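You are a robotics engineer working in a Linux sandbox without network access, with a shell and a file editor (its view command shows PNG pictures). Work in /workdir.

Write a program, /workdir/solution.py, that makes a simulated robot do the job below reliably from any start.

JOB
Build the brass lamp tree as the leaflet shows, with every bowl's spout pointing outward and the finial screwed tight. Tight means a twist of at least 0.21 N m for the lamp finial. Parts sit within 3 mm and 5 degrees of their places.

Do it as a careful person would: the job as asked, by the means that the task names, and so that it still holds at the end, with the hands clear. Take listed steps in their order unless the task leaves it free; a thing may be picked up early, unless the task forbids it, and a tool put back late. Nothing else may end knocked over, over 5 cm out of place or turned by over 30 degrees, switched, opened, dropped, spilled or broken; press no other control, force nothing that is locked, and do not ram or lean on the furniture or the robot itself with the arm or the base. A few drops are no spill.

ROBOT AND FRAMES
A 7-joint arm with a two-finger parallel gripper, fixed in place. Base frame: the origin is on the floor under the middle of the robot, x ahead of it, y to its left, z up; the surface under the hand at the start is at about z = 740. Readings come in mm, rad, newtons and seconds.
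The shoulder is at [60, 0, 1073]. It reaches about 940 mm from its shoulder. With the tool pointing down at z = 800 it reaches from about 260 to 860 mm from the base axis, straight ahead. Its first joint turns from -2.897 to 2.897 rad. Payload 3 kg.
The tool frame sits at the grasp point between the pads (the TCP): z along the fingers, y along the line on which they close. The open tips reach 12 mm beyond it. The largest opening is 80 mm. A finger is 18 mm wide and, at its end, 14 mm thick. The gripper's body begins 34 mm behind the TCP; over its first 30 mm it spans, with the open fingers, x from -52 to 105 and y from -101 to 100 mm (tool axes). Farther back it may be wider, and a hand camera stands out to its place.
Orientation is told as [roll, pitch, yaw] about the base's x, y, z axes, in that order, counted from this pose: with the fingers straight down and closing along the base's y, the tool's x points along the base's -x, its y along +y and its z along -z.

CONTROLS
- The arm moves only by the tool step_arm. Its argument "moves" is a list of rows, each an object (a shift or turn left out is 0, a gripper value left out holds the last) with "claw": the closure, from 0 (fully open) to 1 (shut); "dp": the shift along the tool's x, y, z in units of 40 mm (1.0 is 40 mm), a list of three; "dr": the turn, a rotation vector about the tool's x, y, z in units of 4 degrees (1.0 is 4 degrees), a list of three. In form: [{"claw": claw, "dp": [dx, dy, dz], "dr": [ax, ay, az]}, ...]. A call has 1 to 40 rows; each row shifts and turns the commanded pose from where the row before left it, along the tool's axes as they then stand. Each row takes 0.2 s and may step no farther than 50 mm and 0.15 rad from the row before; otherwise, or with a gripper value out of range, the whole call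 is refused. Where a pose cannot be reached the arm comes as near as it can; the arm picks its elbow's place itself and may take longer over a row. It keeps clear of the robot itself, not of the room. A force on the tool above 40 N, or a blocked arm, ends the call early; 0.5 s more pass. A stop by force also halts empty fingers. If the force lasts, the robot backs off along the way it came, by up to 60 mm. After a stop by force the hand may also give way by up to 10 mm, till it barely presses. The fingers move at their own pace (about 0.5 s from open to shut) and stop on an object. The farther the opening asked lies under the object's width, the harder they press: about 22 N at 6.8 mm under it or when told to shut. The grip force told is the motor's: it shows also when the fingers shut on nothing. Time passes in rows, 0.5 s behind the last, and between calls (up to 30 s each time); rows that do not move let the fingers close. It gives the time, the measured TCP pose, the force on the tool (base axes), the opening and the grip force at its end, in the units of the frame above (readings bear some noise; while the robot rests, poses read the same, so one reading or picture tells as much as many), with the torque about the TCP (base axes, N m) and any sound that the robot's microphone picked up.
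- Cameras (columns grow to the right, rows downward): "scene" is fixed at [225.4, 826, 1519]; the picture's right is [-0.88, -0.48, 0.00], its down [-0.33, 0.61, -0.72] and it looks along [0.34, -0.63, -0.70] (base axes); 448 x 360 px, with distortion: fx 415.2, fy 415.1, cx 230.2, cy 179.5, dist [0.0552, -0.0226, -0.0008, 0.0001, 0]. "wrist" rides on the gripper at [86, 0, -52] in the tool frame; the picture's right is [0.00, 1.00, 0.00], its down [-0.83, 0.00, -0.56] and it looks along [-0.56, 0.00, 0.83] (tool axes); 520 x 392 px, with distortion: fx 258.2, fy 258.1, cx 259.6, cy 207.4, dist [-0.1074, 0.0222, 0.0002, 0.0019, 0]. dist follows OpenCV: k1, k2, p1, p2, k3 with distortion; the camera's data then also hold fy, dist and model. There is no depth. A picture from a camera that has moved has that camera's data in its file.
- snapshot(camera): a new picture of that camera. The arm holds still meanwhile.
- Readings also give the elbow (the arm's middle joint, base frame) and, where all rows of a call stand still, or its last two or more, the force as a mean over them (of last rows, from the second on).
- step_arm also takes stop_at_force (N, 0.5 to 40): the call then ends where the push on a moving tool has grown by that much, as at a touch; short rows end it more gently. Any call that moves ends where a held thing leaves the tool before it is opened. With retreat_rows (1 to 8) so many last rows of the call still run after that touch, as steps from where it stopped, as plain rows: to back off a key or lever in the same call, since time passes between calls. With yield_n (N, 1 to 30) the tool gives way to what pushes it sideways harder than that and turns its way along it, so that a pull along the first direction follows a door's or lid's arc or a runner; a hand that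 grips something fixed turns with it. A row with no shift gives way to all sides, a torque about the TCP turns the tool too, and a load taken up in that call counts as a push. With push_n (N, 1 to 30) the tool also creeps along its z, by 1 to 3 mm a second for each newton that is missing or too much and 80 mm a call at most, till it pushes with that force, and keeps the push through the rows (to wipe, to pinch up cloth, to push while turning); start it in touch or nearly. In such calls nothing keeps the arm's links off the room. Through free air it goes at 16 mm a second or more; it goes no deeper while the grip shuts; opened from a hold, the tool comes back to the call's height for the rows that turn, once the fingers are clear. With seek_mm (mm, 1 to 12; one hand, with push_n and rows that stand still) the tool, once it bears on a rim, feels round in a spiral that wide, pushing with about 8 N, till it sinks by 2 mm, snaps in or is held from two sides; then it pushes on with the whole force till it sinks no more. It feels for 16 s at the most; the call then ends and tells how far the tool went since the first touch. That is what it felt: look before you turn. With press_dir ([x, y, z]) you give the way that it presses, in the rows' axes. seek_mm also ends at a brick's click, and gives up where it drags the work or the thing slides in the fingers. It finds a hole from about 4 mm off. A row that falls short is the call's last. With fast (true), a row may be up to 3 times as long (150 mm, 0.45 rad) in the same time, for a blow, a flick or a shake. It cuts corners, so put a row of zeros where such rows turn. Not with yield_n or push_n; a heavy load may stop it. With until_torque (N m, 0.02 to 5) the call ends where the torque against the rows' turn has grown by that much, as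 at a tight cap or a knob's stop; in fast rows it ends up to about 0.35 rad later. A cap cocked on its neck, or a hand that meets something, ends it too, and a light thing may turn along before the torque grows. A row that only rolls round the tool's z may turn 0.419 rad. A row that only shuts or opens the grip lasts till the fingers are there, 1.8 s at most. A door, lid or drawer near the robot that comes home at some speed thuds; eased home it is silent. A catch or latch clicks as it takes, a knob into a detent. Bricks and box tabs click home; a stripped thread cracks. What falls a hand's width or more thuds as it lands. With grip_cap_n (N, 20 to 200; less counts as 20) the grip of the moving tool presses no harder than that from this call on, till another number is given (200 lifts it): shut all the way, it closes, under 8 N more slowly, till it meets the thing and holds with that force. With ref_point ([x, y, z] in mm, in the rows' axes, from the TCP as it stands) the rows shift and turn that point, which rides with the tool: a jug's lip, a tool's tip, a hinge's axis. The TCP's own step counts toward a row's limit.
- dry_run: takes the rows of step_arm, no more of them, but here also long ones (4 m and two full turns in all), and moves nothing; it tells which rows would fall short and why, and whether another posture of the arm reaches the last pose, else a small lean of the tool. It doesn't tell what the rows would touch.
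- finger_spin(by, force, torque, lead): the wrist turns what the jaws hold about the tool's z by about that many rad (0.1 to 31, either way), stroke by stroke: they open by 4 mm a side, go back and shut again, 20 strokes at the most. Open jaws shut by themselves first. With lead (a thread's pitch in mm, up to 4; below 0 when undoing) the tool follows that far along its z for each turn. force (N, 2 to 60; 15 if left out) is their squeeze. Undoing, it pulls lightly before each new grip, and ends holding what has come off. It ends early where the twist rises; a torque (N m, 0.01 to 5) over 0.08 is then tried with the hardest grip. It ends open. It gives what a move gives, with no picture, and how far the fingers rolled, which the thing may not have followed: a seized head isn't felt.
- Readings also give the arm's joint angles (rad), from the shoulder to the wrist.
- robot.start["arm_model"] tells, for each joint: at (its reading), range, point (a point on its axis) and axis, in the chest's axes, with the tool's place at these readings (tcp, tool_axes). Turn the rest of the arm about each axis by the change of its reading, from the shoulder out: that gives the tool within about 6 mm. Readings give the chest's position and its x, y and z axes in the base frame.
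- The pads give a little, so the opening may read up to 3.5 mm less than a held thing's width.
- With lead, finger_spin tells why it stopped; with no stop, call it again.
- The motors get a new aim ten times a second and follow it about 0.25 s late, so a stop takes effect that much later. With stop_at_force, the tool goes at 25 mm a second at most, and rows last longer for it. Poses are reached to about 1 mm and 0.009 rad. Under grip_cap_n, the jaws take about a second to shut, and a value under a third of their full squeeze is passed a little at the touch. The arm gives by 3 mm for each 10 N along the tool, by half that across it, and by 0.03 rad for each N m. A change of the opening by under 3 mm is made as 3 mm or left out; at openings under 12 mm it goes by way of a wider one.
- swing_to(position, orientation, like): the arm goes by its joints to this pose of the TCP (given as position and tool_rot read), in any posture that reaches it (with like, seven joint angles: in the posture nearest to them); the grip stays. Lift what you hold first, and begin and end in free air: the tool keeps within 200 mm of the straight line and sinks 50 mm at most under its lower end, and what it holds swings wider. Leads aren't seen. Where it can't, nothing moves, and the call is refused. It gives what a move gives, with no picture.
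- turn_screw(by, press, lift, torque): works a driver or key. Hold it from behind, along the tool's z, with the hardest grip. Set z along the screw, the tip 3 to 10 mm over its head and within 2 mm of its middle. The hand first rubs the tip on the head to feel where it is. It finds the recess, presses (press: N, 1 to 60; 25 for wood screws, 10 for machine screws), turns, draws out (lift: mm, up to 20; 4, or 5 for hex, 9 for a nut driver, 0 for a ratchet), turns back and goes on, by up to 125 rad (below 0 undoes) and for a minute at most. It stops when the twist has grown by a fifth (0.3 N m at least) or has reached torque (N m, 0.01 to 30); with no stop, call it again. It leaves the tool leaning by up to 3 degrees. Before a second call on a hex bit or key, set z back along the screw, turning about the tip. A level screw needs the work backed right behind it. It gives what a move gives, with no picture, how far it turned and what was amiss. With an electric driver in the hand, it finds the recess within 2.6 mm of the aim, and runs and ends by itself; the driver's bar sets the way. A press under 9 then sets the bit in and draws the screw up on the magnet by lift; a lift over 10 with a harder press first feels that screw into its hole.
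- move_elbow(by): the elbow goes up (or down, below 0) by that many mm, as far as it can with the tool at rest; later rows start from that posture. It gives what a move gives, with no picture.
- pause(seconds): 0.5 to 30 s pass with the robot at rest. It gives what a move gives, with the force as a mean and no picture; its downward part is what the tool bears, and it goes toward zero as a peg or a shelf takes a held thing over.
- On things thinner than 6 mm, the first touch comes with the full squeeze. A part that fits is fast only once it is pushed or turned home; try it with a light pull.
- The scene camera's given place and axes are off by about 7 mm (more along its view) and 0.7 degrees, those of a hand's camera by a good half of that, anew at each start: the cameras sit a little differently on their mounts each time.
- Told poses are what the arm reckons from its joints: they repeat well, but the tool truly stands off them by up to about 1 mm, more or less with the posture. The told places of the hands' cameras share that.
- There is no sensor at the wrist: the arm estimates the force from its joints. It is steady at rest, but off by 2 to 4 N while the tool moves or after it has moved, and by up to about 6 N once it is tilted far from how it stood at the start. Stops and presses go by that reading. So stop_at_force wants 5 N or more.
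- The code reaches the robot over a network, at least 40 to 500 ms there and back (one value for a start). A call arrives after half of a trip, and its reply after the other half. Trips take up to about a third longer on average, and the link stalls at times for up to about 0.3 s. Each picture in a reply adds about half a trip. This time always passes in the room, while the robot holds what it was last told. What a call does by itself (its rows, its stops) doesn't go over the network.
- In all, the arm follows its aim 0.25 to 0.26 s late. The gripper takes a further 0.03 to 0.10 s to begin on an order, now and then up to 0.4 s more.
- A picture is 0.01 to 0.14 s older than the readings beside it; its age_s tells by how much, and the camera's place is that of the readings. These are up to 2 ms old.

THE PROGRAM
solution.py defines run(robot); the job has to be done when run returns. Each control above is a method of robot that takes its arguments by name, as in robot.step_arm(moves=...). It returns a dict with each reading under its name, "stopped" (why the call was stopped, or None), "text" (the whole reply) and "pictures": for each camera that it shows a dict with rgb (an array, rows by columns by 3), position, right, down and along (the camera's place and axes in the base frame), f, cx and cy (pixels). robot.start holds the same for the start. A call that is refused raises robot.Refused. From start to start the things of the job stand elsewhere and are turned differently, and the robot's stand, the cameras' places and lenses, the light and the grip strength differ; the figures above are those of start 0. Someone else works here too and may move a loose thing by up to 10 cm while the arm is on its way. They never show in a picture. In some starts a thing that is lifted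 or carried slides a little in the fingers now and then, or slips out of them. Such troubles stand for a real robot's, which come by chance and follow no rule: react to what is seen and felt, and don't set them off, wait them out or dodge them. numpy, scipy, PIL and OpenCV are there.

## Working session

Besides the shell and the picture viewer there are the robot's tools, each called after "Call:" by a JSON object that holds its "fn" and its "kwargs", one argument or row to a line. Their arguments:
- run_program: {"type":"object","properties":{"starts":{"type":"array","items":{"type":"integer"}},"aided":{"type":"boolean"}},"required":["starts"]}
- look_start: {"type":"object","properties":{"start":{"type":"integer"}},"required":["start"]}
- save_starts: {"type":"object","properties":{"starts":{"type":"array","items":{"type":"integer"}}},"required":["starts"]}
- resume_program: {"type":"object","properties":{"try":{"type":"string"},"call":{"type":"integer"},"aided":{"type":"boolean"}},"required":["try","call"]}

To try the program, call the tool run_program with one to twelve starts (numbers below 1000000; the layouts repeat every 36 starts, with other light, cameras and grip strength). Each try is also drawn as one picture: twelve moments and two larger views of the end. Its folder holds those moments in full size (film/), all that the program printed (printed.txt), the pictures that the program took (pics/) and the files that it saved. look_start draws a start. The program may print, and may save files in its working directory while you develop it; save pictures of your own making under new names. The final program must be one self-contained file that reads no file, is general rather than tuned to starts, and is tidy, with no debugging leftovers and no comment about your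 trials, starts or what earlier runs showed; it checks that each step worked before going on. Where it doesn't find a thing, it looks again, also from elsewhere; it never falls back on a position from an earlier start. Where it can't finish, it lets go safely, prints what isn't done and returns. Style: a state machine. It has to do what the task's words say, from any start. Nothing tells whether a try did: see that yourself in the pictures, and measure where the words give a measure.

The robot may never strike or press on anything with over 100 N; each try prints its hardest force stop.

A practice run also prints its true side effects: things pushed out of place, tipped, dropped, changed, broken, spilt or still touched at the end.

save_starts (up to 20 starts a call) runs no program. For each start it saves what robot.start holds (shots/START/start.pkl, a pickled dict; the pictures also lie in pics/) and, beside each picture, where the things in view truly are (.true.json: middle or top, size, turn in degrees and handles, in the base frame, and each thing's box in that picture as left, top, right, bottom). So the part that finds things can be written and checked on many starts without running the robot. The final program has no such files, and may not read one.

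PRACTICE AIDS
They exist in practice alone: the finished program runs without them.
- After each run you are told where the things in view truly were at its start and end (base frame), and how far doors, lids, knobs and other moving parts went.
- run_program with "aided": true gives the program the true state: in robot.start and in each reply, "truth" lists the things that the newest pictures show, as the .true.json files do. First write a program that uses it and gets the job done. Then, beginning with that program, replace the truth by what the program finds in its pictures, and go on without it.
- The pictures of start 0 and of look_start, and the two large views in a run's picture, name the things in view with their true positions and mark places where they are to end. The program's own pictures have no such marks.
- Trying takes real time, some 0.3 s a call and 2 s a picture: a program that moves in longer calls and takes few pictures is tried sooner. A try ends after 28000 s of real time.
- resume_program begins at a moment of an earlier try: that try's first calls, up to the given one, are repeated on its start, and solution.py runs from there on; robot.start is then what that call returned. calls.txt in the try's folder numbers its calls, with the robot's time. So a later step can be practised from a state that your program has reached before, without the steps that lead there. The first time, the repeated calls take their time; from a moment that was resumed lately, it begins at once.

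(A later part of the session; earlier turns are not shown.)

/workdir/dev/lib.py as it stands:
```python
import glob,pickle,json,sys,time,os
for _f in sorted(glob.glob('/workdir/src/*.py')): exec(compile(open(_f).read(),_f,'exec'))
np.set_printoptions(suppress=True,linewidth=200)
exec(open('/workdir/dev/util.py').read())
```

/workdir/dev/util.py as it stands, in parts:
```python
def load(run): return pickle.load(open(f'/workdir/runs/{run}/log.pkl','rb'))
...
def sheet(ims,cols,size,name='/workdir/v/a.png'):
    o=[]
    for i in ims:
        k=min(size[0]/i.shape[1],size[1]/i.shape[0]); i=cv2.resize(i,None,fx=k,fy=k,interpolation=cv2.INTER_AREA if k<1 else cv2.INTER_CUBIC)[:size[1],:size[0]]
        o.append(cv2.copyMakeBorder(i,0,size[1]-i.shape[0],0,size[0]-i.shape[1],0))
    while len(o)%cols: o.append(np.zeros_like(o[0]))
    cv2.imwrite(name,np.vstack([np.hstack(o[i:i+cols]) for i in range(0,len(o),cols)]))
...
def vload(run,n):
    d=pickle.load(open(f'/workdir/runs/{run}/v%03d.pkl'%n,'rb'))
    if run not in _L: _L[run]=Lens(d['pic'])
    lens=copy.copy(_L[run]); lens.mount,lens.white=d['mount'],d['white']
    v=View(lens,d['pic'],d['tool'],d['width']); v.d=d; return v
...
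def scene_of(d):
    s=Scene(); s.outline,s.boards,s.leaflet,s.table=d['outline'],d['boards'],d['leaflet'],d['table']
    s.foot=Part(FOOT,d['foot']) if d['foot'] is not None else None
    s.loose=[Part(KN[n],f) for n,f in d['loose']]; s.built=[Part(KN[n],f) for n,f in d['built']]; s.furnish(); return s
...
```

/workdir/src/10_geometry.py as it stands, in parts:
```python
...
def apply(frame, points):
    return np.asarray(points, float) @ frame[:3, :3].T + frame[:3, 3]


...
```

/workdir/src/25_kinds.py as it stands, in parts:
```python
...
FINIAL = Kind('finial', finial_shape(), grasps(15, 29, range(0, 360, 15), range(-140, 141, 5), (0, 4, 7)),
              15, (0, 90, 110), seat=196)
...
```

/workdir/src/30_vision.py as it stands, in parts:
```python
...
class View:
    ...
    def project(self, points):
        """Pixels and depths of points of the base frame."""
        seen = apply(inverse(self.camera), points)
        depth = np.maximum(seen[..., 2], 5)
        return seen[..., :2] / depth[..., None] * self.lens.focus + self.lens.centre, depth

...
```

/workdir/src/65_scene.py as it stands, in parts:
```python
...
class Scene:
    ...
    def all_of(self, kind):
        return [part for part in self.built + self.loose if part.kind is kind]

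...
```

```bash
cd /workdir; cat dev/dbg.py dev/lg dev/util.py dev/mkd.sh dev/h1.py dev/h4.py
```

```text
# ---- logging harness
import pickle,time,traceback
np.set_printoptions(suppress=True,linewidth=200,precision=1)
def say(*a): print(*a,file=open('log.txt','a'))
def ps(T): return '[%.1f %.1f %.1f y%.1f t%.1f@%.0f]'%(*T[:3,3],heading(T[:3,0])/DEG,tilt(T)/DEG,heading(T[:3,2])/DEG)
def dps(A,B): return 'd%s r%s'%((A[:3,3]-B[:3,3]).round(1),(turn_vector(A[:3,:3]@B[:3,:3].T)/DEG).round(1))
def ts(T): return 'L%d/%d'%(np.arccos(min(1,-T[2,2]))/DEG*np.sign(T[2,0]+1e-6),abs(np.arcsin(T[2,1]))/DEG)
class G: pics=0; calls=0; clock=0; B=None; state=''; hist=[]
class Spy:
    def __init__(s,r): s.r=r; s.start=r.start; s.Refused=r.Refused
    def __getattr__(s,n):
        f=getattr(s.r,n)
        def call(**k):
            G.calls+=1
            try: r=f(**k)
            except s.Refused as e: say('     refused',n,str(e)[:90]); raise
            if n=='snapshot':
                B=G.B; G.pics+=1
                d=dict(pic=r['pictures']['wrist'],tool=B.arm.tool,width=B.arm.width,mount=B.arm.lens.mount,white=B.arm.lens.white,state=G.state,truth=r.get('truth'),held=B.pilot.held and (B.pilot.held.kind.name,B.pilot.grip),scene=dump(B))
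                pickle.dump(d,open('v%03d.pkl'%G.pics,'wb')); G.truth=r.get('truth')
            else:
                G.clock=r['clock']; G.last=r
                if r['stopped']: say('     STOP',n,'c%d'%G.calls,r['stopped'].replace('the force on the tool changed by as much as was asked','touch').split(';')[0][:90],r['wrist_force'])
                for key in r:
                    if key not in s.start and key not in('truth','pictures','fingers rolled','strokes') and 'mean' not in key and 'joints allow' not in key and not key.startswith('stopped'): say('     ',key,':',str(r[key])[:200])
                if n=='finger_spin': say('     SPIN',k,r['stopped'],r.get('fingers rolled'),r.get('strokes'),r['position'],r['clock'])
            return r
        return call
def dump(B):
    sc=B.scene; return dict(outline=sc.outline,foot=sc.foot and sc.foot.frame,boards=sc.boards,leaflet=sc.leaflet,table=sc.table,loose=[(p.kind.name,p.frame) for p in sc.loose],built=[(p.kind.name,p.frame) for p in sc.built],start={k:v for k,v in B.arm.robot.start.items() if k not in('pictures','truth')})
def _state(name):
    f=getattr(Builder,name)
    def g(s):
        G.state=name; t0=time.process_time(); n0=G.pics; c0=G.calls; L0=list(s.scene.loose)
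        if name=='choose': pickle.dump(dict(dump(s),mount=s.arm.lens.mount,white=s.arm.lens.white,ahead=s.ahead,tight=s.tight,inspected=s.inspected,claw=s.arm.claw),open('state_%d.pkl'%G.calls,'wb'))
        try: nxt=f(s)
        except BaseException as e:
            say('%4d c%d %s !! %r'%(G.clock,c0,name,e))
            if not isinstance(e,(Trouble,GiveUp)): say(traceback.format_exc())
            raise
        x=''; m=s.move
        if name=='examine': x=' '.join('%s %s s%.2f'%(p.kind.name,ps(p.frame),p.support) for p in s.scene.loose if p not in L0) or '-'
        if name=='sight_foot': x=ps(s.scene.foot.frame)
        if nxt and nxt.__name__=='pick': x+=' %s %s cost %.1f %s w%d own %.1f to %s'%(m.part.kind.name,ps(m.part.frame),m.cost,ts(m.part.frame@m.hold.tool),m.hold.width,m.hold.cost,'lamp' if m.places[0].base else 'table')
        if name=='pick': x+=' w %.1f F%.0f'%(s.arm.width,G.last['gripper_force'])
        if name=='carry': x=' %s %s slide %d cost %.1f'%(ps(s.place.frame),ts(s.tool_at(0)),s.slide,s.place.cost)
        if name=='aim': x=' %s'%ps(s.place.frame)
        if name=='lower' and s.pilot.held: x=' short %.1f F %s'%(s.short_by(),G.last['wrist_force'])
        say('%4d c%d %s v%s cpu%.0f'%(G.clock,c0,name,'%d-%d'%(n0+1,G.pics) if G.pics>n0 else '',time.process_time()-t0),x); G.hist.append(name)
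        if DEV_STOP and DEV_STOP(s,name): return None
        return nxt
    g.__name__=name; setattr(Builder,name,g)
for _n in 'calibrate survey sight_foot examine choose pick carry aim lower adjust release check_table check_lamp inspect check_finial screw finish recover'.split(): _state(_n)
_fif=find_in_fingers
def find_in_fingers(kind,grip,view,sag):
    f,s=_fif(kind,grip,view,sag); m=pose(kind.shape.middle); say('       feel v%d'%G.pics,dps(f@m,view.tool@grip@m),'s%.2f'%s); return f,s
_settle=settle
def settle(scene,kind,guess,views,*a,**k):
    p=_settle(scene,kind,guess,views,*a,**k)
    if G.state!='examine': say('       settle v%d'%G.pics,kind.name,dps(p.frame,guess),'s%.2f'%p.support)
    return p
def _base(f):
    def g(scene,part,views,held=()):
        r=f(scene,part,views,held)
        if G.state=='aim' or r[1]<0.4: say('       base v%d'%G.pics,part.kind.name,dps(r[0],part.frame),'s%.2f'%r[1])
        return r
    return g
find_rod,find_cross=_base(find_rod),_base(find_cross)
_fol=find_on_lamp
def find_on_lamp(scene,part,views):
    G.sup=0; r=_fol(scene,part,views); st=scene.seat_of(part)
    say('       lamp v%d'%G.pics,part.kind.name,r,(part.frame-st.frame)[:3,3].round(1),'t%.1f y%.1f'%(tilt(part.frame)/DEG,scene.turn_of(part)/DEG),'x%.1f'%(scene.turn_of(st.base)/DEG) if st.base is not scene.foot else '','s%.2f'%fit(part.kind.shape,part.frame,views,(.05,)*6,(1.5,),scene.drawn([part]))[1]); return r
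_rt=rod_turn
def rod_turn(v,f):
    r=_rt(v,f); say('       rod %.1f'%(r/DEG)); return r
import os
DEV_STOP=RESUME=None
def run(robot):
    t0=time.time(); G.B=restore(robot) if RESUME else Builder(Spy(robot)); G.B.run(); say('END clock',G.clock,'real',round(time.time()-t0),'pics',G.pics,'calls',G.calls)
    c=collections.Counter(G.hist); print('clock %d'%G.clock,{k:c[k] for k in('survey','examine','pick','adjust','recover')})
def prep(robot):
    s=dict(robot.pause(seconds=0.5)); s['pictures']=robot.snapshot(camera='wrist')['pictures']
    try: s['arm_model']=pickle.load(open('/workdir/runs/015_start4/v001.pkl','rb'))['scene']['start']['arm_model']
    except Exception as e: print('no file',e); s['arm_model']=MODEL
    robot.start=s
MODEL={'at': [0.49655, -0.35168, 0.03229, 2.42863, 0.01257, 1.06448, 0.52028], 'range': [[-2.86234, 2.86234], [-1.72788, 1.72788], [-2.86234, 2.86234], [0.10472, 3.03687], [-2.86234, 2.86234], [-0.57596, 3.12414], [-3.64774, 2.07694]], 'point': [[60.0, 0.0, 0.0], [60.0, 0.0, 0.0], [-35.7, -51.9, 296.7], [31.1, -12.6, 325.1], [356.6, 175.3, 211.0], [356.6, 175.3, 211.0], [432.9, 219.0, 104.0]], 'axis': [[0.0, 0.0, 1.0], [-0.4764, 0.8792, 0.0], [-0.3029, -0.1641, 0.9388], [-0.5028, 0.8643, -0.0111], [0.7587, 0.4351, -0.4848], [-0.4976, 0.8674, -0.0001], [0.0002, -0.0001, -1.0]], 'slides': [False, False, False, False, False, False, False], 'tcp': [432.9, 219.0, 4.0], 'tool_axes': [[-1.0, -0.0005, -0.0002], [-0.0005, 1.0, -0.0001], [0.0002, -0.0001, -1.0]]}
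def restore(robot):
    d=pickle.load(open('/workdir/runs/%s/state_%d.pkl'%RESUME,'rb')); prep(robot); G.calls=RESUME[1]+2
    robot.start['pictures']['scene']=dict(position=np.array([0,0,1500.]),along=np.array([.5,0,-.7]))
    B=G.B=Builder(Spy(robot)); s=B.scene; KN={k.name:k for k in KINDS}
    B.ahead,B.tight,B.inspected,B.arm.claw,B.arm.lens.mount,B.arm.lens.white=d['ahead'],d['tight'],d['inspected'],d['claw'],d['mount'],d['white']
    s.outline,s.boards,s.leaflet,s.table=d['outline'],d['boards'],d['leaflet'],d['table']; s.foot=Part(FOOT,d['foot'],1)
    s.loose=[Part(KN[n],f) for n,f in d['loose']]; s.built=[Part(KN[n],f) for n,f in d['built']]; s.furnish()
    B.finger_views=[B.arm.look()]; B.calibrate=B.choose; return B
#!/bin/bash
# lg RUN START [from [to]] : the log between two clock times
grep -v "mean force\|joints allow" /workdir/runs/$1_start$2/log.txt | awk -v a=${3:-0} -v b=${4:-99999} '{buf=buf $0 "\n"; if ($2 ~ /^c[0-9]+$/) { if ($1>=a && $1<=b) printf "%s", buf; buf="" }} END{printf "%s",buf}' | cut -c1-${W:-170} | sed 's/  */ /g'
def load(run): return pickle.load(open(f'/workdir/runs/{run}/log.pkl','rb'))
def tool_of(e): return pose(e['position'],Rotation.from_euler('xyz',e['tool_rot']).as_matrix()@np.diag([-1.,1,-1]))
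def view_of(lens,e):
    v=View(lens,e['pictures']['wrist'],tool_of(e),e['grip_width']); v.e=e; return v
def draw(v,items,S=3,margin=12,crop=True,others=()):
    im=cv2.resize((255*(v.rgb[:,:,::-1]/255)**0.8).astype(np.uint8),None,fx=S,fy=S,interpolation=cv2.INTER_CUBIC); U=[np.zeros((0,2))]
    for sh,T in items:
        u=v.project(apply(T,v.outline(sh,T,v.depths(others) if others else None)[0]))[0]; U.append(u)
        for p in u: cv2.circle(im,tuple(np.round(((p+0.5)*S-0.5)*8).astype(int)),7,(0,255,0),-1,cv2.LINE_AA,3)
    U=np.vstack(U)
    if crop and len(U):
        lo=np.maximum((U.min(0)-margin)*S,0).astype(int); hi=((U.max(0)+margin)*S).astype(int); im=im[lo[1]:hi[1],lo[0]:hi[0]]
    return im
def sheet(ims,cols,size,name='/workdir/v/a.png'):
    o=[]
    for i in ims:
        k=min(size[0]/i.shape[1],size[1]/i.shape[0]); i=cv2.resize(i,None,fx=k,fy=k,interpolation=cv2.INTER_AREA if k<1 else cv2.INTER_CUBIC)[:size[1],:size[0]]
        o.append(cv2.copyMakeBorder(i,0,size[1]-i.shape[0],0,size[0]-i.shape[1],0))
    while len(o)%cols: o.append(np.zeros_like(o[0]))
    cv2.imwrite(name,np.vstack([np.hstack(o[i:i+cols]) for i in range(0,len(o),cols)]))
def ps(T):
    z=T[:3,2]; return '[%.1f %.1f %.1f yaw %.1f tilt %.1f@%.0f]'%(*T[:3,3],heading(T[:3,0])/DEG,tilt(T)/DEG,heading(z)/DEG)
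def dps(A,B):
    return 'd%s r%s'%((A[:3,3]-B[:3,3]).round(1),(turn_vector(A[:3,:3]@B[:3,:3].T)/DEG).round(1))
_L={}
def vload(run,n):
    d=pickle.load(open(f'/workdir/runs/{run}/v%03d.pkl'%n,'rb'))
    if run not in _L: _L[run]=Lens(d['pic'])
    lens=copy.copy(_L[run]); lens.mount,lens.white=d['mount'],d['white']
    v=View(lens,d['pic'],d['tool'],d['width']); v.d=d; return v
KN={k.name:k for k in KINDS}
TN={'wide cross':'wide lamp cross','narrow cross':'narrow lamp cross','stem':'lamp stem','finial':'lamp finial','brass bowl':'brass lamp bowl','copper bowl':'copper lamp bowl'}
def scene_of(d):
    s=Scene(); s.outline,s.boards,s.leaflet,s.table=d['outline'],d['boards'],d['leaflet'],d['table']
    s.foot=Part(FOOT,d['foot']) if d['foot'] is not None else None
    s.loose=[Part(KN[n],f) for n,f in d['loose']]; s.built=[Part(KN[n],f) for n,f in d['built']]; s.furnish(); return s
def centre(kind,T):
    p=kind.shape.points; return apply(T,(p.min(0)+p.max(0))/2)
def true_of(truth,kind,T):
    c=centre(kind,T); ts=[t for t in truth or [] if t['name']==TN[kind.name]]
    if not ts: return None
    t=min(ts,key=lambda t:np.linalg.norm(np.array(t['centre'])-c))
    return t if np.linalg.norm(np.array(t['centre'])-c)<25 else None
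def terr(truth,kind,T):
    t=true_of(truth,kind,T)
    if t is None: return None
    per=90 if isinstance(kind,Cross) else 360
    return centre(kind,T)-t['centre'], wrap(heading(T[:3,0])/DEG-(t['yaw']-90),per) if kind.symmetry else 0, tilt(T)/DEG, t.get('tilt',0)
def pics_of(run):
    import glob; return sorted(int(f[-7:-4]) for f in glob.glob(f'/workdir/runs/{run}/v[0-9][0-9][0-9].pkl'))
#!/bin/bash
cd /workdir; cat src/*.py dev/dbg.py $1 > solution.py; python -m pyflakes solution.py 2>/dev/null | grep -v redefinition; python -c "import solution"
from lib import *
run=sys.argv[1]; ims=[]
for n in map(int,sys.argv[2:]):
    v=vload(run,n); d=v.d; sc=scene_of(d['scene']); items=[]
    if d['held']: k=KN[d['held'][0]]; T=v.tool@d['held'][1]; items.append((k.shape,T)); print(n,ps(T),terr(d['truth'],k,T))
    items+=[p.drawn for p in [sc.foot]+sc.built if p]
    ims.append(draw(v,items,S=2,crop=False))
sheet(ims,min(2,len(ims)),(900,675))
from lib import *
ims=[]
for a in sys.argv[1:]:
    run,n=a.rsplit(':',1); v=vload(run,int(n)); d=v.d; k=KN[d['held'][0]]; T=v.tool@d['held'][1]
    ims.append(draw(v,[(k.shape,T)],S=4,margin=14))
sheet(ims,3,(600,560))
```

```bash
cd /workdir; grep -n '!!\|STOP.*40\|above\|force' runs/026_start6/log.txt | cut -c1-170 | head -30; echo; grep -c . runs/026_start6/log.txt; for s in 0 1 2 9 10 12 21; do echo == $s; grep '!!' runs/026_start$s/log.txt | cut -c1-120; done
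```

```text
254:     SPIN {'by': 18, 'force': 15, 'torque': 0.3, 'lead': 1.0} None 17.994 7 [630.5, 134.1, 951.1] 1379.5
255:     SPIN {'by': 18, 'force': 15, 'torque': 0.3, 'lead': 1.0} None 17.994 7 [630.6, 134.7, 948.2] 1445.4
257:     SPIN {'by': 18, 'force': 15, 'torque': 0.3, 'lead': 1.0} the twist at the wrist rose to the torque asked for 5.725 7 [630.1, 131.9, 948.4] 1502.3
259:     SPIN {'by': 1.5, 'force': 15, 'torque': 0.45, 'lead': 1.0} the grip shut on nothing 0.367 1 [618.0, 129.6, 946.0] 1515.8
263:     SPIN {'by': 18, 'force': 15, 'torque': 0.3, 'lead': 1.0} None 11.31 9 [639.5, 139.9, 953.1] 1611.7
264:     SPIN {'by': 18, 'force': 15, 'torque': 0.3, 'lead': 1.0} None 12.566 7 [637.0, 142.8, 955.6] 1681.6
265:     SPIN {'by': 18, 'force': 15, 'torque': 0.3, 'lead': 1.0} None 7.854 8 [639.7, 139.7, 955.9] 1749.7
267:     SPIN {'by': 18, 'force': 15, 'torque': 0.3, 'lead': 1.0} the twist at the wrist rose to the torque asked for 2.164 5 [639.7, 140.3, 956.3] 1781.3
268:     SPIN {'by': 1.5, 'force': 15, 'torque': 0.45, 'lead': 1.0} None 1.501 2 [639.7, 140.2, 956.2] 1788.8
287:2070 c866 examine !! Trouble('there is no place to look from')
291:2174 c918 examine !! Trouble('there is no place to look from')
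317:2773 c1198 examine !! Trouble('there is no place to look from')
343:3364 c1478 examine !! Trouble('there is no place to look from')
361:3724 c1645 examine !! Trouble('there is no place to look from')
366:3858 c1709 examine !! Trouble('there is no place to look from')
407:4737 c2126 examine !! Trouble('there is no place to look from')
450:5591 c2546 examine !! Trouble('there is no place to look from')
459:     STOP swing_to c2651 the force on the tool passed its limit at 40 N (the readings are from after the stop) [-2.7, 3.6, 1.9]
461:5803 c2646 examine !! Trouble('the arm was stopped on its way')
1490:8348 c3912 choose !! Trouble('there is no way to take the brass bowl')
1595:8625 c4038 choose !! Trouble('there is no way to take the brass bowl')
1690:8851 c4149 choose !! Trouble('there is no way to take the brass bowl')
1804:9125 c4283 choose !! Trouble('there is no way to take the brass bowl')
1881:     STOP step_arm c4379 stopped in row 3: the force on the tool passed its limit at 40 N (the readings are from af [1.3, 2.1, 1.0]
1883:9325 c4376 examine !! Trouble('the arm was stopped on its way')
1980:9559 c4492 choose !! Trouble('there is no way to take the brass bowl')
2076:9803 c4602 carry !! Trouble('there is no place for the brass bowl')
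2201:10031 c4721 aim !! Trouble('the wide cross is not where it was')
2209:10054 c4729 survey !! GiveUp('finding all parts')

2211
== 0
1328 c691 pick !! Trouble('the copper bowl has turned in the fingers')
== 1
 699 c365 carry !! Trouble('there is no place for the stem')
== 2
 891 c468 carry !! Trouble('there is no place for the copper bowl')
1022 c524 pick !! Trouble('the arm was stopped on its way')
1135 c587 pick !! Trouble('the copper bowl has turned in the fingers')
== 9
 755 c369 pick !! Trouble('the arm was stopped on its way')
1376 c713 carry !! Trouble('the arm was stopped on its way')
1862 c950 carry !! Trouble('there is no place for the copper bowl')
2660 c1354 screw !! Trouble('the arm was stopped on its way')
2770 c1416 screw !! Trouble('the arm was stopped on its way')
== 10
 465 c244 carry !! Trouble('there is no place for the brass bowl')
 473 c244 recover !! Trouble('the arm was stopped on its way')
1106 c554 pick !! Trouble('the copper bowl has turned in the fingers')
1116 c568 recover !! Trouble('the arm was stopped on its way')
1299 c652 pick !! Trouble('the arm was stopped on its way')
2846 c1428 survey !! GiveUp('finding all parts')
== 12
== 21
```

```bash
cd /workdir; sed -n 236,290p runs/026_start6/log.txt | cut -c1-200; ls runs/026_start6 | grep -v '^v[0-9]\|state_'; ls runs/026_start6/film
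```

```text
       lamp v155 copper bowl True [0. 0. 0.] t0.0 y0.6 x-0.2 s0.56
1252 c679 inspect v154-155 cpu4 
1252 c685 choose v cpu0  finial [355.4 -333.1 761.4 y140.0 t112.1@-40] cost 1.9 L47/0 w29 own 0.6 to lamp
       settle v156 finial d[-0.8 -0.2 -0. ] r[-0.1 -0.1  0.5] s0.54
       feel v157 d[-0.1  0.1  0.4] r[-2.1 -2.4  0.8] s0.65
1276 c685 pick v156-157 cpu1  w 28.2 F21
1286 c698 carry v cpu1  [630.6 134.1 935.7 y138.1 t0.0@0] L-61/0 slide 0 cost 0.0
       feel v158 d[-0.1  0.1  0. ] r[-0.3  0.3  0.1] s0.63
       base v158 narrow cross d[-0.  -0.5  0.2] r[ 0.1  0.1 -0.1] s0.38
       base v158 foot d[ 0.1 -0.3 -0.1] r[-0.  0.  0.] s0.67
1287 c701 aim v158-158 cpu1  [630.7 133.8 935.6 y138.1 t0.0@56]
1293 c703 lower v cpu0  short 0.4 F [0.4, 1.2, 0.9]
1297 c705 release v cpu0 
       lamp v159 finial True [ 0.5 -0.2  0.2] t0.1 y-0.0  s0.65
1297 c707 check_lamp v159-159 cpu0 
1297 c708 choose v cpu0 
       lamp v161 finial True [-0.   0.2  0.2] t0.3 y-0.1  s0.72
1304 c708 check_finial v160-161 cpu1 
     SPIN {'by': 18, 'force': 15, 'torque': 0.3, 'lead': 1.0} None 17.994 7 [630.5, 134.1, 951.1] 1379.5
     SPIN {'by': 18, 'force': 15, 'torque': 0.3, 'lead': 1.0} None 17.994 7 [630.6, 134.7, 948.2] 1445.4
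     STOP finger_spin c726 the twist at the wrist rose to the torque asked for [1.0, 1.0, 0.2]
     SPIN {'by': 18, 'force': 15, 'torque': 0.3, 'lead': 1.0} the twist at the wrist rose to the torque asked for 5.725 7 [630.1, 131.9, 948.4] 1502.3
     STOP finger_spin c727 the grip shut on nothing [0.0, 1.3, 0.2]
     SPIN {'by': 1.5, 'force': 15, 'torque': 0.45, 'lead': 1.0} the grip shut on nothing 0.367 1 [618.0, 129.6, 946.0] 1515.8
1519 c713 screw v162-162 cpu1 
       lamp v164 finial True [ 1.4  1.8 -0.1] t0.1 y0.5  s0.39
1526 c729 check_finial v163-164 cpu1 
     SPIN {'by': 18, 'force': 15, 'torque': 0.3, 'lead': 1.0} None 11.31 9 [639.5, 139.9, 953.1] 1611.7
     SPIN {'by': 18, 'force': 15, 'torque': 0.3, 'lead': 1.0} None 12.566 7 [637.0, 142.8, 955.6] 1681.6
     SPIN {'by': 18, 'force': 15, 'torque': 0.3, 'lead': 1.0} None 7.854 8 [639.7, 139.7, 955.9] 1749.7
     STOP finger_spin c745 the twist at the wrist rose to the torque asked for [0.2, 0.3, -0.2]
     SPIN {'by': 18, 'force': 15, 'torque': 0.3, 'lead': 1.0} the twist at the wrist rose to the torque asked for 2.164 5 [639.7, 140.3, 956.3] 1781.3
     SPIN {'by': 1.5, 'force': 15, 'torque': 0.45, 'lead': 1.0} None 1.501 2 [639.7, 140.2, 956.2] 1788.8
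1792 c734 screw v165-165 cpu1 
       lamp v167 finial False [ 1.4  1.8 -0.1] t0.1 y0.5  s0.19
1799 c748 check_finial v166-167 cpu1 
1822 c753 examine v168-170 cpu2 -
1851 c765 examine v171-173 cpu2 -
1877 c778 examine v174-176 cpu2 -
1903 c790 examine v177-179 cpu3 finial [672.5 192.0 758.1 y-23.0 t99.9@157] s0.31
1903 c800 examine v cpu0 -
1903 c800 choose v cpu0 
       base v181 wide cross d[-0.2 -0.2 -0. ] r[-0.   0.  -1.9] s0.21
       lamp v181 brass bowl False [0. 0. 0.] t0.0 y-0.8 x-0.1 s0.12
       lamp v183 brass bowl False [0. 0. 0.] t0.0 y-0.8 x-0.1 s0.11
1932 c800 inspect v180-183 cpu7 
1946 c814 examine v184-186 cpu5 -
1974 c821 examine v187-189 cpu5 -
1997 c833 examine v190-192 cpu5 -
2017 c845 examine v193-195 cpu5 -
2053 c855 examine v196-198 cpu16 -
2070 c866 examine !! Trouble('there is no place to look from')
2074 c871 recover v cpu0 
2138 c872 survey v200-210 cpu12 
2161 c908 examine v211-213 cpu6 -
calls.txt
film
film.png
log.txt
pics
printed.txt
solution.py
00_0s.png
01_105s.png
02_452s.png
03_869s.png
04_1320s.png
05_2654s.png
06_3271s.png
07_4461s.png
08_5487s.png
09_6749s.png
10_9190s.png
11_10056s.png
```

```bash
cd /workdir/dev; python h1.py 026_start6 162 163 164 165 166 167 2>&1 | tail; cat > k9.py <<'E'
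from lib import *
run=sys.argv[1]
for n in map(int,sys.argv[2:]):
    d=pickle.load(open(f'/workdir/runs/{run}/v%03d.pkl'%n,'rb'))
    print(n,[(t['name'].replace('lamp','').strip(),np.round(t['centre']).tolist(),t['yaw'],t.get('tilt',0)) for t in d['truth'] if 'bowl' not in t['name'] and 'lamp' in t['name']])
E
python k9.py 026_start6 161 162 163 165 166 180; grep -n "finger_spin" ../runs/026_start6/calls.txt | cut -c1-200
```

```text
161 [('tree foot', [630.0, 134.0, 842.0], 138.0, 0), ('wide  cross', [630.0, 135.0, 843.0], -132.0, 0), ('stem', [630.0, 134.0, 881.0], -148.0, 0), ('narrow  cross', [630.0, 134.0, 918.0], 3.0, 0), ('finial', [630.0, 134.0, 962.0], 63.0, 0), ('tree leaflet', [894.0, 65.0, 873.0], -88.0, 0)]
162 [('tree foot', [630.0, 134.0, 842.0], 138.0, 0), ('wide  cross', [630.0, 135.0, 843.0], -132.0, 0), ('stem', [630.0, 134.0, 881.0], -148.0, 0), ('narrow  cross', [630.0, 134.0, 918.0], 3.0, 0), ('finial', [630.0, 134.0, 962.0], 63.0, 0), ('tree leaflet', [894.0, 65.0, 873.0], -88.0, 0)]
163 [('tree foot', [639.0, 140.0, 842.0], 127.0, 0), ('wide  cross', [639.0, 140.0, 843.0], -143.0, 0), ('stem', [639.0, 140.0, 881.0], -159.0, 0), ('narrow  cross', [639.0, 140.0, 918.0], -8.0, 0), ('finial', [639.0, 140.0, 956.0], 30.0, 0), ('tree leaflet', [894.0, 65.0, 873.0], -88.0, 0)]
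165 [('tree foot', [639.0, 140.0, 842.0], 127.0, 0), ('wide  cross', [639.0, 140.0, 843.0], -143.0, 0), ('stem', [639.0, 140.0, 881.0], -159.0, 0), ('narrow  cross', [639.0, 140.0, 918.0], -8.0, 0), ('finial', [639.0, 140.0, 956.0], 30.0, 0), ('tree leaflet', [894.0, 65.0, 873.0], -88.0, 0)]
166 [('tree foot', [639.0, 140.0, 842.0], 117.0, 0), ('wide  cross', [639.0, 141.0, 843.0], -153.0, 0), ('stem', [639.0, 140.0, 881.0], -170.0, 0), ('narrow  cross', [639.0, 140.0, 918.0], -18.0, 0), ('finial', [639.0, 140.0, 956.0], 14.0, 0), ('tree leaflet', [894.0, 65.0, 873.0], -88.0, 0)]
180 [('tree foot', [639.0, 140.0, 842.0], 117.0, 0), ('wide  cross', [639.0, 141.0, 843.0], -153.0, 0), ('stem', [639.0, 140.0, 881.0], -170.0, 0), ('narrow  cross', [639.0, 140.0, 918.0], -18.0, 0), ('finial', [639.0, 140.0, 956.0], 14.0, 0), ('tree leaflet', [894.0, 65.0, 873.0], -88.0, 0)]
723:723 1379.5 s finger_spin
724:724 1445.4 s finger_spin
725:725 1502.3 s finger_spin
726:726 1515.8 s finger_spin
741:741 1611.7 s finger_spin
742:742 1681.6 s finger_spin
743:743 1749.7 s finger_spin
744:744 1781.3 s finger_spin
745:745 1788.8 s finger_spin
```

View /workdir/v/a.png

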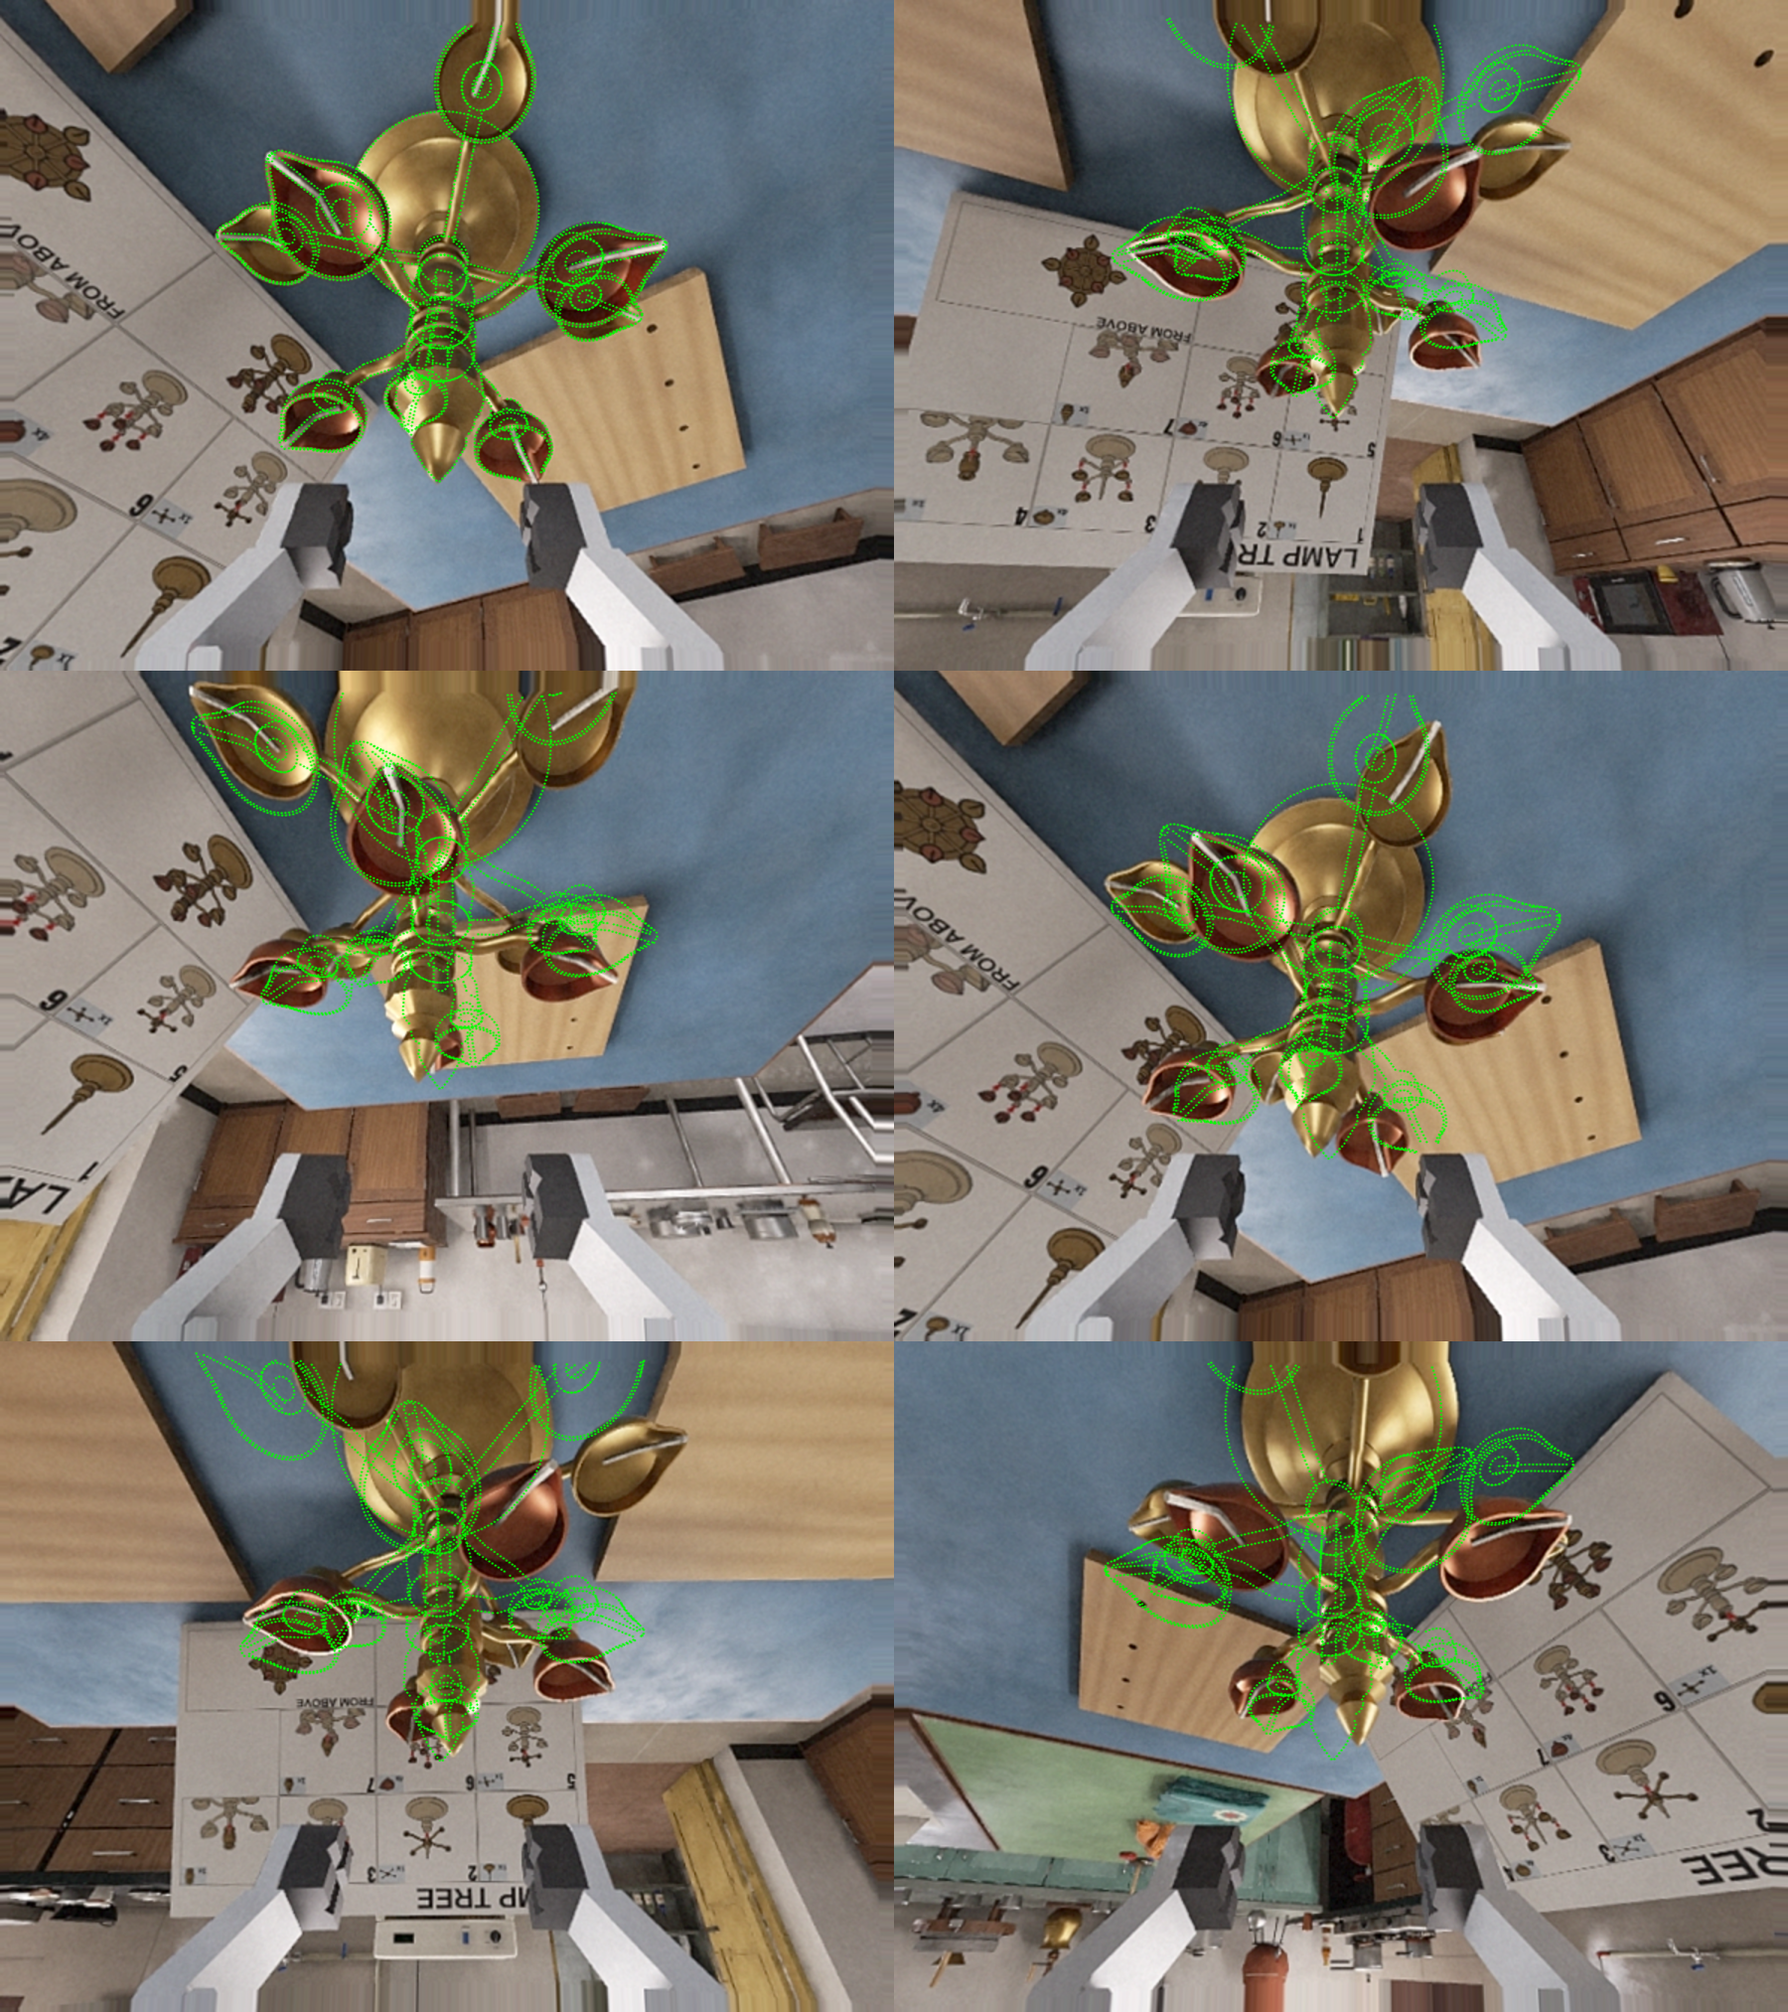

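```bash
cd /workdir/dev; for s in 0 1 2 9 12 21; do echo == $s $(grep -o ' F[0-9]*$' ../runs/026_start$s/log.txt | tail -1); grep 'SPIN\|screw' ../runs/026_start$s/log.txt | sed "s/'force': 15, //; s/, 'lead': 1.0//; s/the twist at the wrist rose to the torque asked for/TWIST/" | cut -c1-140; n=$(grep ' screw v' ../runs/026_start$s/log.txt | head -1 | sed 's/.* v\([0-9]*\)-.*/\1/'); python k9.py 026_start$s $n $((n+1)) | sed 's/, (.tree leaflet.*//' ; done
```

```text
== 0 F21
     SPIN {'by': 18, 'torque': 0.3} None 17.994 7 [731.1, 120.8, 950.3] 1776.3
     SPIN {'by': 18, 'torque': 0.3} None 17.994 7 [731.9, 120.3, 948.1] 1842.4
     SPIN {'by': 18, 'torque': 0.3} None 7.906 8 [729.3, 119.6, 947.9] 1902.8
     SPIN {'by': 18, 'torque': 0.3} TWIST 2.81 4 [731.0, 118.7, 947.8] 1928.5
     SPIN {'by': 1.5, 'torque': 0.45} None 1.501 2 [727.9, 119.4, 947.7] 1937.6
1941 c898 screw v209-209 cpu1 
209 [('tree foot', [732.0, 121.0, 842.0], 177.0, 0), ('wide  cross', [732.0, 121.0, 843.0], 175.0, 0), ('stem', [732.0, 122.0, 881.0], -70.0, 0), ('narrow  cross', [732.0, 122.0, 918.0], -50.0, 0), ('finial', [732.0, 121.0, 962.0], -68.0, 0)
210 [('tree foot', [731.0, 120.0, 842.0], 173.0, 0), ('wide  cross', [731.0, 120.0, 843.0], 171.0, 0), ('stem', [731.0, 120.0, 881.0], -74.0, 0), ('narrow  cross', [731.0, 120.0, 918.0], -53.0, 0), ('finial', [731.0, 120.0, 956.0], -100.0, 0)
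== 1 F42
     SPIN {'by': 18, 'torque': 0.3} None 17.994 7 [614.1, 33.1, 950.8] 1545.4
     SPIN {'by': 18, 'torque': 0.3} None 15.882 6 [614.3, 32.4, 948.9] 1607.8
     SPIN {'by': 18, 'torque': 0.3} TWIST 4.782 5 [613.0, 32.4, 948.0] 1651.5
     SPIN {'by': 1.5, 'torque': 0.45} None 1.501 2 [613.4, 32.7, 948.5] 1660.2
1664 c782 screw v180-180 cpu1 
180 [('tree foot', [614.0, 33.0, 842.0], 84.0, 0), ('wide  cross', [614.0, 33.0, 843.0], -97.0, 0), ('stem', [614.0, 32.0, 881.0], -131.0, 180), ('narrow  cross', [614.0, 33.0, 918.0], -53.0, 0), ('finial', [614.0, 33.0, 962.0], -156.0, 0)
181 [('tree foot', [614.0, 33.0, 842.0], 82.0, 0), ('wide  cross', [613.0, 33.0, 843.0], -98.0, 0), ('stem', [613.0, 32.0, 881.0], -133.0, 180), ('narrow  cross', [614.0, 33.0, 918.0], -55.0, 0), ('finial', [614.0, 33.0, 956.0], 175.0, 0)
== 2 F31
     SPIN {'by': 18, 'torque': 0.3} None 17.994 7 [580.2, -422.8, 951.5] 1580.6
     SPIN {'by': 18, 'torque': 0.3} None 16.406 6 [580.3, -422.5, 948.5] 1640.5
     SPIN {'by': 18, 'torque': 0.3} TWIST 3.91 4 [579.6, -422.2, 948.1] 1675.4
     SPIN {'by': 1.5, 'torque': 0.45} None 1.501 2 [580.4, -422.1, 948.1] 1692.2
1696 c798 screw v188-188 cpu1 
188 [('tree foot', [580.0, -423.0, 842.0], 45.0, 0), ('wide  cross', [580.0, -422.0, 843.0], 135.0, 0), ('stem', [580.0, -423.0, 881.0], -157.0, 0), ('narrow  cross', [580.0, -422.0, 918.0], 90.0, 0), ('finial', [580.0, -423.0, 962.0], -133.0, 0)
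189 [('tree foot', [580.0, -423.0, 842.0], 44.0, 0), ('wide  cross', [580.0, -423.0, 843.0], 134.0, 0), ('stem', [580.0, -423.0, 881.0], -157.0, 0), ('narrow  cross', [580.0, -423.0, 918.0], 89.0, 0), ('finial', [580.0, -423.0, 956.0], -160.0, 0)
== 9 F37
2660 c1354 screw !! Trouble('the arm was stopped on its way')
2770 c1416 screw !! Trouble('the arm was stopped on its way')
     SPIN {'by': 18, 'torque': 0.3} None 17.994 7 [569.0, 81.1, 950.7] 2941.7
     SPIN {'by': 18, 'torque': 0.3} None 15.708 6 [569.0, 81.0, 948.5] 3001.4
     SPIN {'by': 18, 'torque': 0.3} TWIST 4.992 5 [568.8, 80.9, 948.5] 3044.3
     SPIN {'by': 1.5, 'torque': 0.45} None 1.501 2 [569.1, 81.1, 948.6] 3052.9
3057 c1477 screw v374-374 cpu1 
374 [('tree foot', [569.0, 81.0, 842.0], -175.0, 0), ('wide  cross', [570.0, 81.0, 843.0], -174.0, 0), ('stem', [569.0, 81.0, 881.0], -27.0, 0), ('narrow  cross', [569.0, 81.0, 918.0], -129.0, 0), ('finial', [569.0, 81.0, 962.0], 6.0, 0)
375 [('tree foot', [569.0, 81.0, 842.0], -175.0, 0), ('wide  cross', [570.0, 81.0, 843.0], -174.0, 0), ('stem', [569.0, 81.0, 881.0], -27.0, 0), ('narrow  cross', [569.0, 81.0, 918.0], -129.0, 0), ('finial', [569.0, 81.0, 956.0], -15.0, 0)
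== 12 F35
     SPIN {'by': 18, 'torque': 0.3} None 17.994 7 [604.5, 93.5, 951.5] 1692.1
     SPIN {'by': 18, 'torque': 0.3} None 15.882 6 [604.4, 93.4, 949.4] 1752.4
     SPIN {'by': 18, 'torque': 0.3} TWIST 4.102 5 [604.4, 92.7, 948.5] 1795.0
     SPIN {'by': 1.5, 'torque': 0.45} None 1.501 2 [603.7, 92.8, 949.4] 1803.4
1807 c897 screw v204-204 cpu1 
204 [('tree foot', [604.0, 94.0, 842.0], 101.0, 0), ('wide  cross', [604.0, 94.0, 843.0], 11.0, 0), ('stem', [604.0, 94.0, 881.0], 85.0, 0), ('narrow  cross', [605.0, 94.0, 918.0], -124.0, 0), ('finial', [604.0, 94.0, 962.0], -15.0, 0)
205 [('tree foot', [604.0, 93.0, 842.0], 100.0, 0), ('wide  cross', [603.0, 93.0, 843.0], 10.0, 0), ('stem', [603.0, 94.0, 881.0], 83.0, 0), ('narrow  cross', [604.0, 94.0, 918.0], -126.0, 0), ('finial', [604.0, 93.0, 956.0], -43.0, 0)
== 21 F41
     SPIN {'by': 18, 'torque': 0.3} None 17.994 7 [659.8, 33.2, 950.1] 1153.3
     SPIN {'by': 18, 'torque': 0.3} None 16.057 6 [659.7, 33.1, 947.5] 1213.3
     SPIN {'by': 18, 'torque': 0.3} TWIST 5.253 5 [659.4, 32.9, 947.3] 1258.5
     SPIN {'by': 1.5, 'torque': 0.45} None 1.501 2 [659.9, 31.8, 948.3] 1267.8
1271 c544 screw v112-112 cpu1 
112 [('tree foot', [660.0, 32.0, 842.0], 158.0, 0), ('wide  cross', [660.0, 32.0, 843.0], 158.0, 0), ('stem', [660.0, 32.0, 881.0], -10.0, 0), ('narrow  cross', [660.0, 32.0, 918.0], 24.0, 0), ('finial', [660.0, 32.0, 962.0], -50.0, 0)
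113 [('tree foot', [659.0, 32.0, 842.0], 156.0, 0), ('wide  cross', [660.0, 32.0, 843.0], 156.0, 0), ('stem', [660.0, 32.0, 881.0], -12.0, 0), ('narrow  cross', [660.0, 32.0, 918.0], 22.0, 0), ('finial', [659.0, 32.0, 956.0], -79.0, 0)
```

```bash
cd /workdir/dev; cat > k10.py <<'E'
from lib import *
ims=[]
for a in sys.argv[1:]:
    run,n=a.rsplit(':',1); v=vload(run,int(n)); sc=scene_of(v.d['scene']); p=sc.all_of(FINIAL)
    T=p[0].frame if p else v.tool@v.d['held'][1]
    c=v.project(apply(T,[0,0,22]))[0].astype(int); r=int(40*v.lens.focus/v.project(apply(T,[0,0,22]))[1])
    im=(255*(v.rgb[:,:,::-1]/255)**0.8).astype(np.uint8)[max(c[1]-r,0):c[1]+r,max(c[0]-r,0):c[0]+r]; ims.append(im)
sheet(ims,3,(500,500))
E
python k10.py 026_start6:156 026_start6:157 026_start6:160 026_start21:112 026_start12:204 026_start1:180; grep -n "finial" ../runs/026_start9/log.txt | tail -22 | cut -c1-150; grep -A3 "2660 c\|2770 c" -B3 ../runs/026_start9/log.txt | cut -c1-170
```

```text
15: 208 c102 examine v34-35 cpu4 finial [722.8 164.5 753.4 y0.3 t88.4@0] s0.59
349:2185 c1112 choose v cpu0  finial [722.8 164.5 753.4 y0.3 t88.4@0] cost 2.3 L23/0 w29 own 0.6 to lamp
350:       settle v278 finial d[0.3 0.2 0. ] r[-0.  0.  0.] s0.43
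364:2277 c1163 choose v cpu0  finial [723.1 164.6 753.5 y0.3 t88.4@0] cost 2.3 L23/0 w29 own 0.6 to lamp
365:       settle v292 finial d[-0.  -0.3  0. ] r[-0.   0.   0.2] s0.45
380:2388 c1221 choose v cpu0  finial [723.1 164.4 753.5 y0.5 t88.4@0] cost 2.3 L23/0 w29 own 0.6 to lamp
381:       settle v308 finial d[-0.3 -0.1  0. ] r[-0.   0.1  0.1] s0.47
395:2485 c1272 choose v cpu0  finial [722.8 164.3 753.5 y0.5 t88.5@1] cost 2.3 L23/0 w29 own 0.6 to lamp
396:       settle v322 finial d[-0. -0.  0.] r[ 0.  -0.   0.1] s0.45
410:2581 c1323 choose v cpu0  finial [722.8 164.3 753.5 y0.6 t88.5@1] cost 2.3 L23/0 w29 own 0.6 to lamp
411:       settle v336 finial d[0.3 0.1 0. ] r[ 0.  -0.1  0.1] s0.44
422:       lamp v339 finial True [1.3 0.5 0.3] t0.3 y0.4  s0.63
425:       lamp v341 finial True [-0.3  0.6  0.1] t0.1 y0.3  s0.61
426:2642 c1349 check_finial v340-341 cpu1 
443:       lamp v357 finial True [0.4 0.3 0.3] t0.2 y0.6  s0.66
444:2755 c1410 check_finial v356-357 cpu1 
461:       lamp v373 finial True [0.2 0.3 0.4] t0.2 y0.4  s0.60
462:2865 c1471 check_finial v372-373 cpu1 
469:       lamp v376 finial True [-0.2  0.3 -6. ] t0.2 y0.1  s0.53
470:3064 c1491 check_finial v375-376 cpu1 
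       lamp v341 finial True [-0.3  0.6  0.1] t0.1 y0.3  s0.61
2642 c1349 check_finial v340-341 cpu1 
     STOP step_arm c1364 stopped in row 8: touch [-2.1, -0.4, 0.9]
2660 c1354 screw !! Trouble('the arm was stopped on its way')
2663 c1364 recover v cpu0 
2731 c1365 survey v343-353 cpu11 
2731 c1403 examine v cpu1 -
--
       lamp v357 finial True [0.4 0.3 0.3] t0.2 y0.6  s0.66
2755 c1410 check_finial v356-357 cpu1 
     STOP step_arm c1424 stopped in row 8: touch [-1.8, -1.3, 1.7]
2770 c1416 screw !! Trouble('the arm was stopped on its way')
2772 c1424 recover v cpu0 
2841 c1425 survey v359-369 cpu10 
2841 c1464 examine v cpu1 -
```

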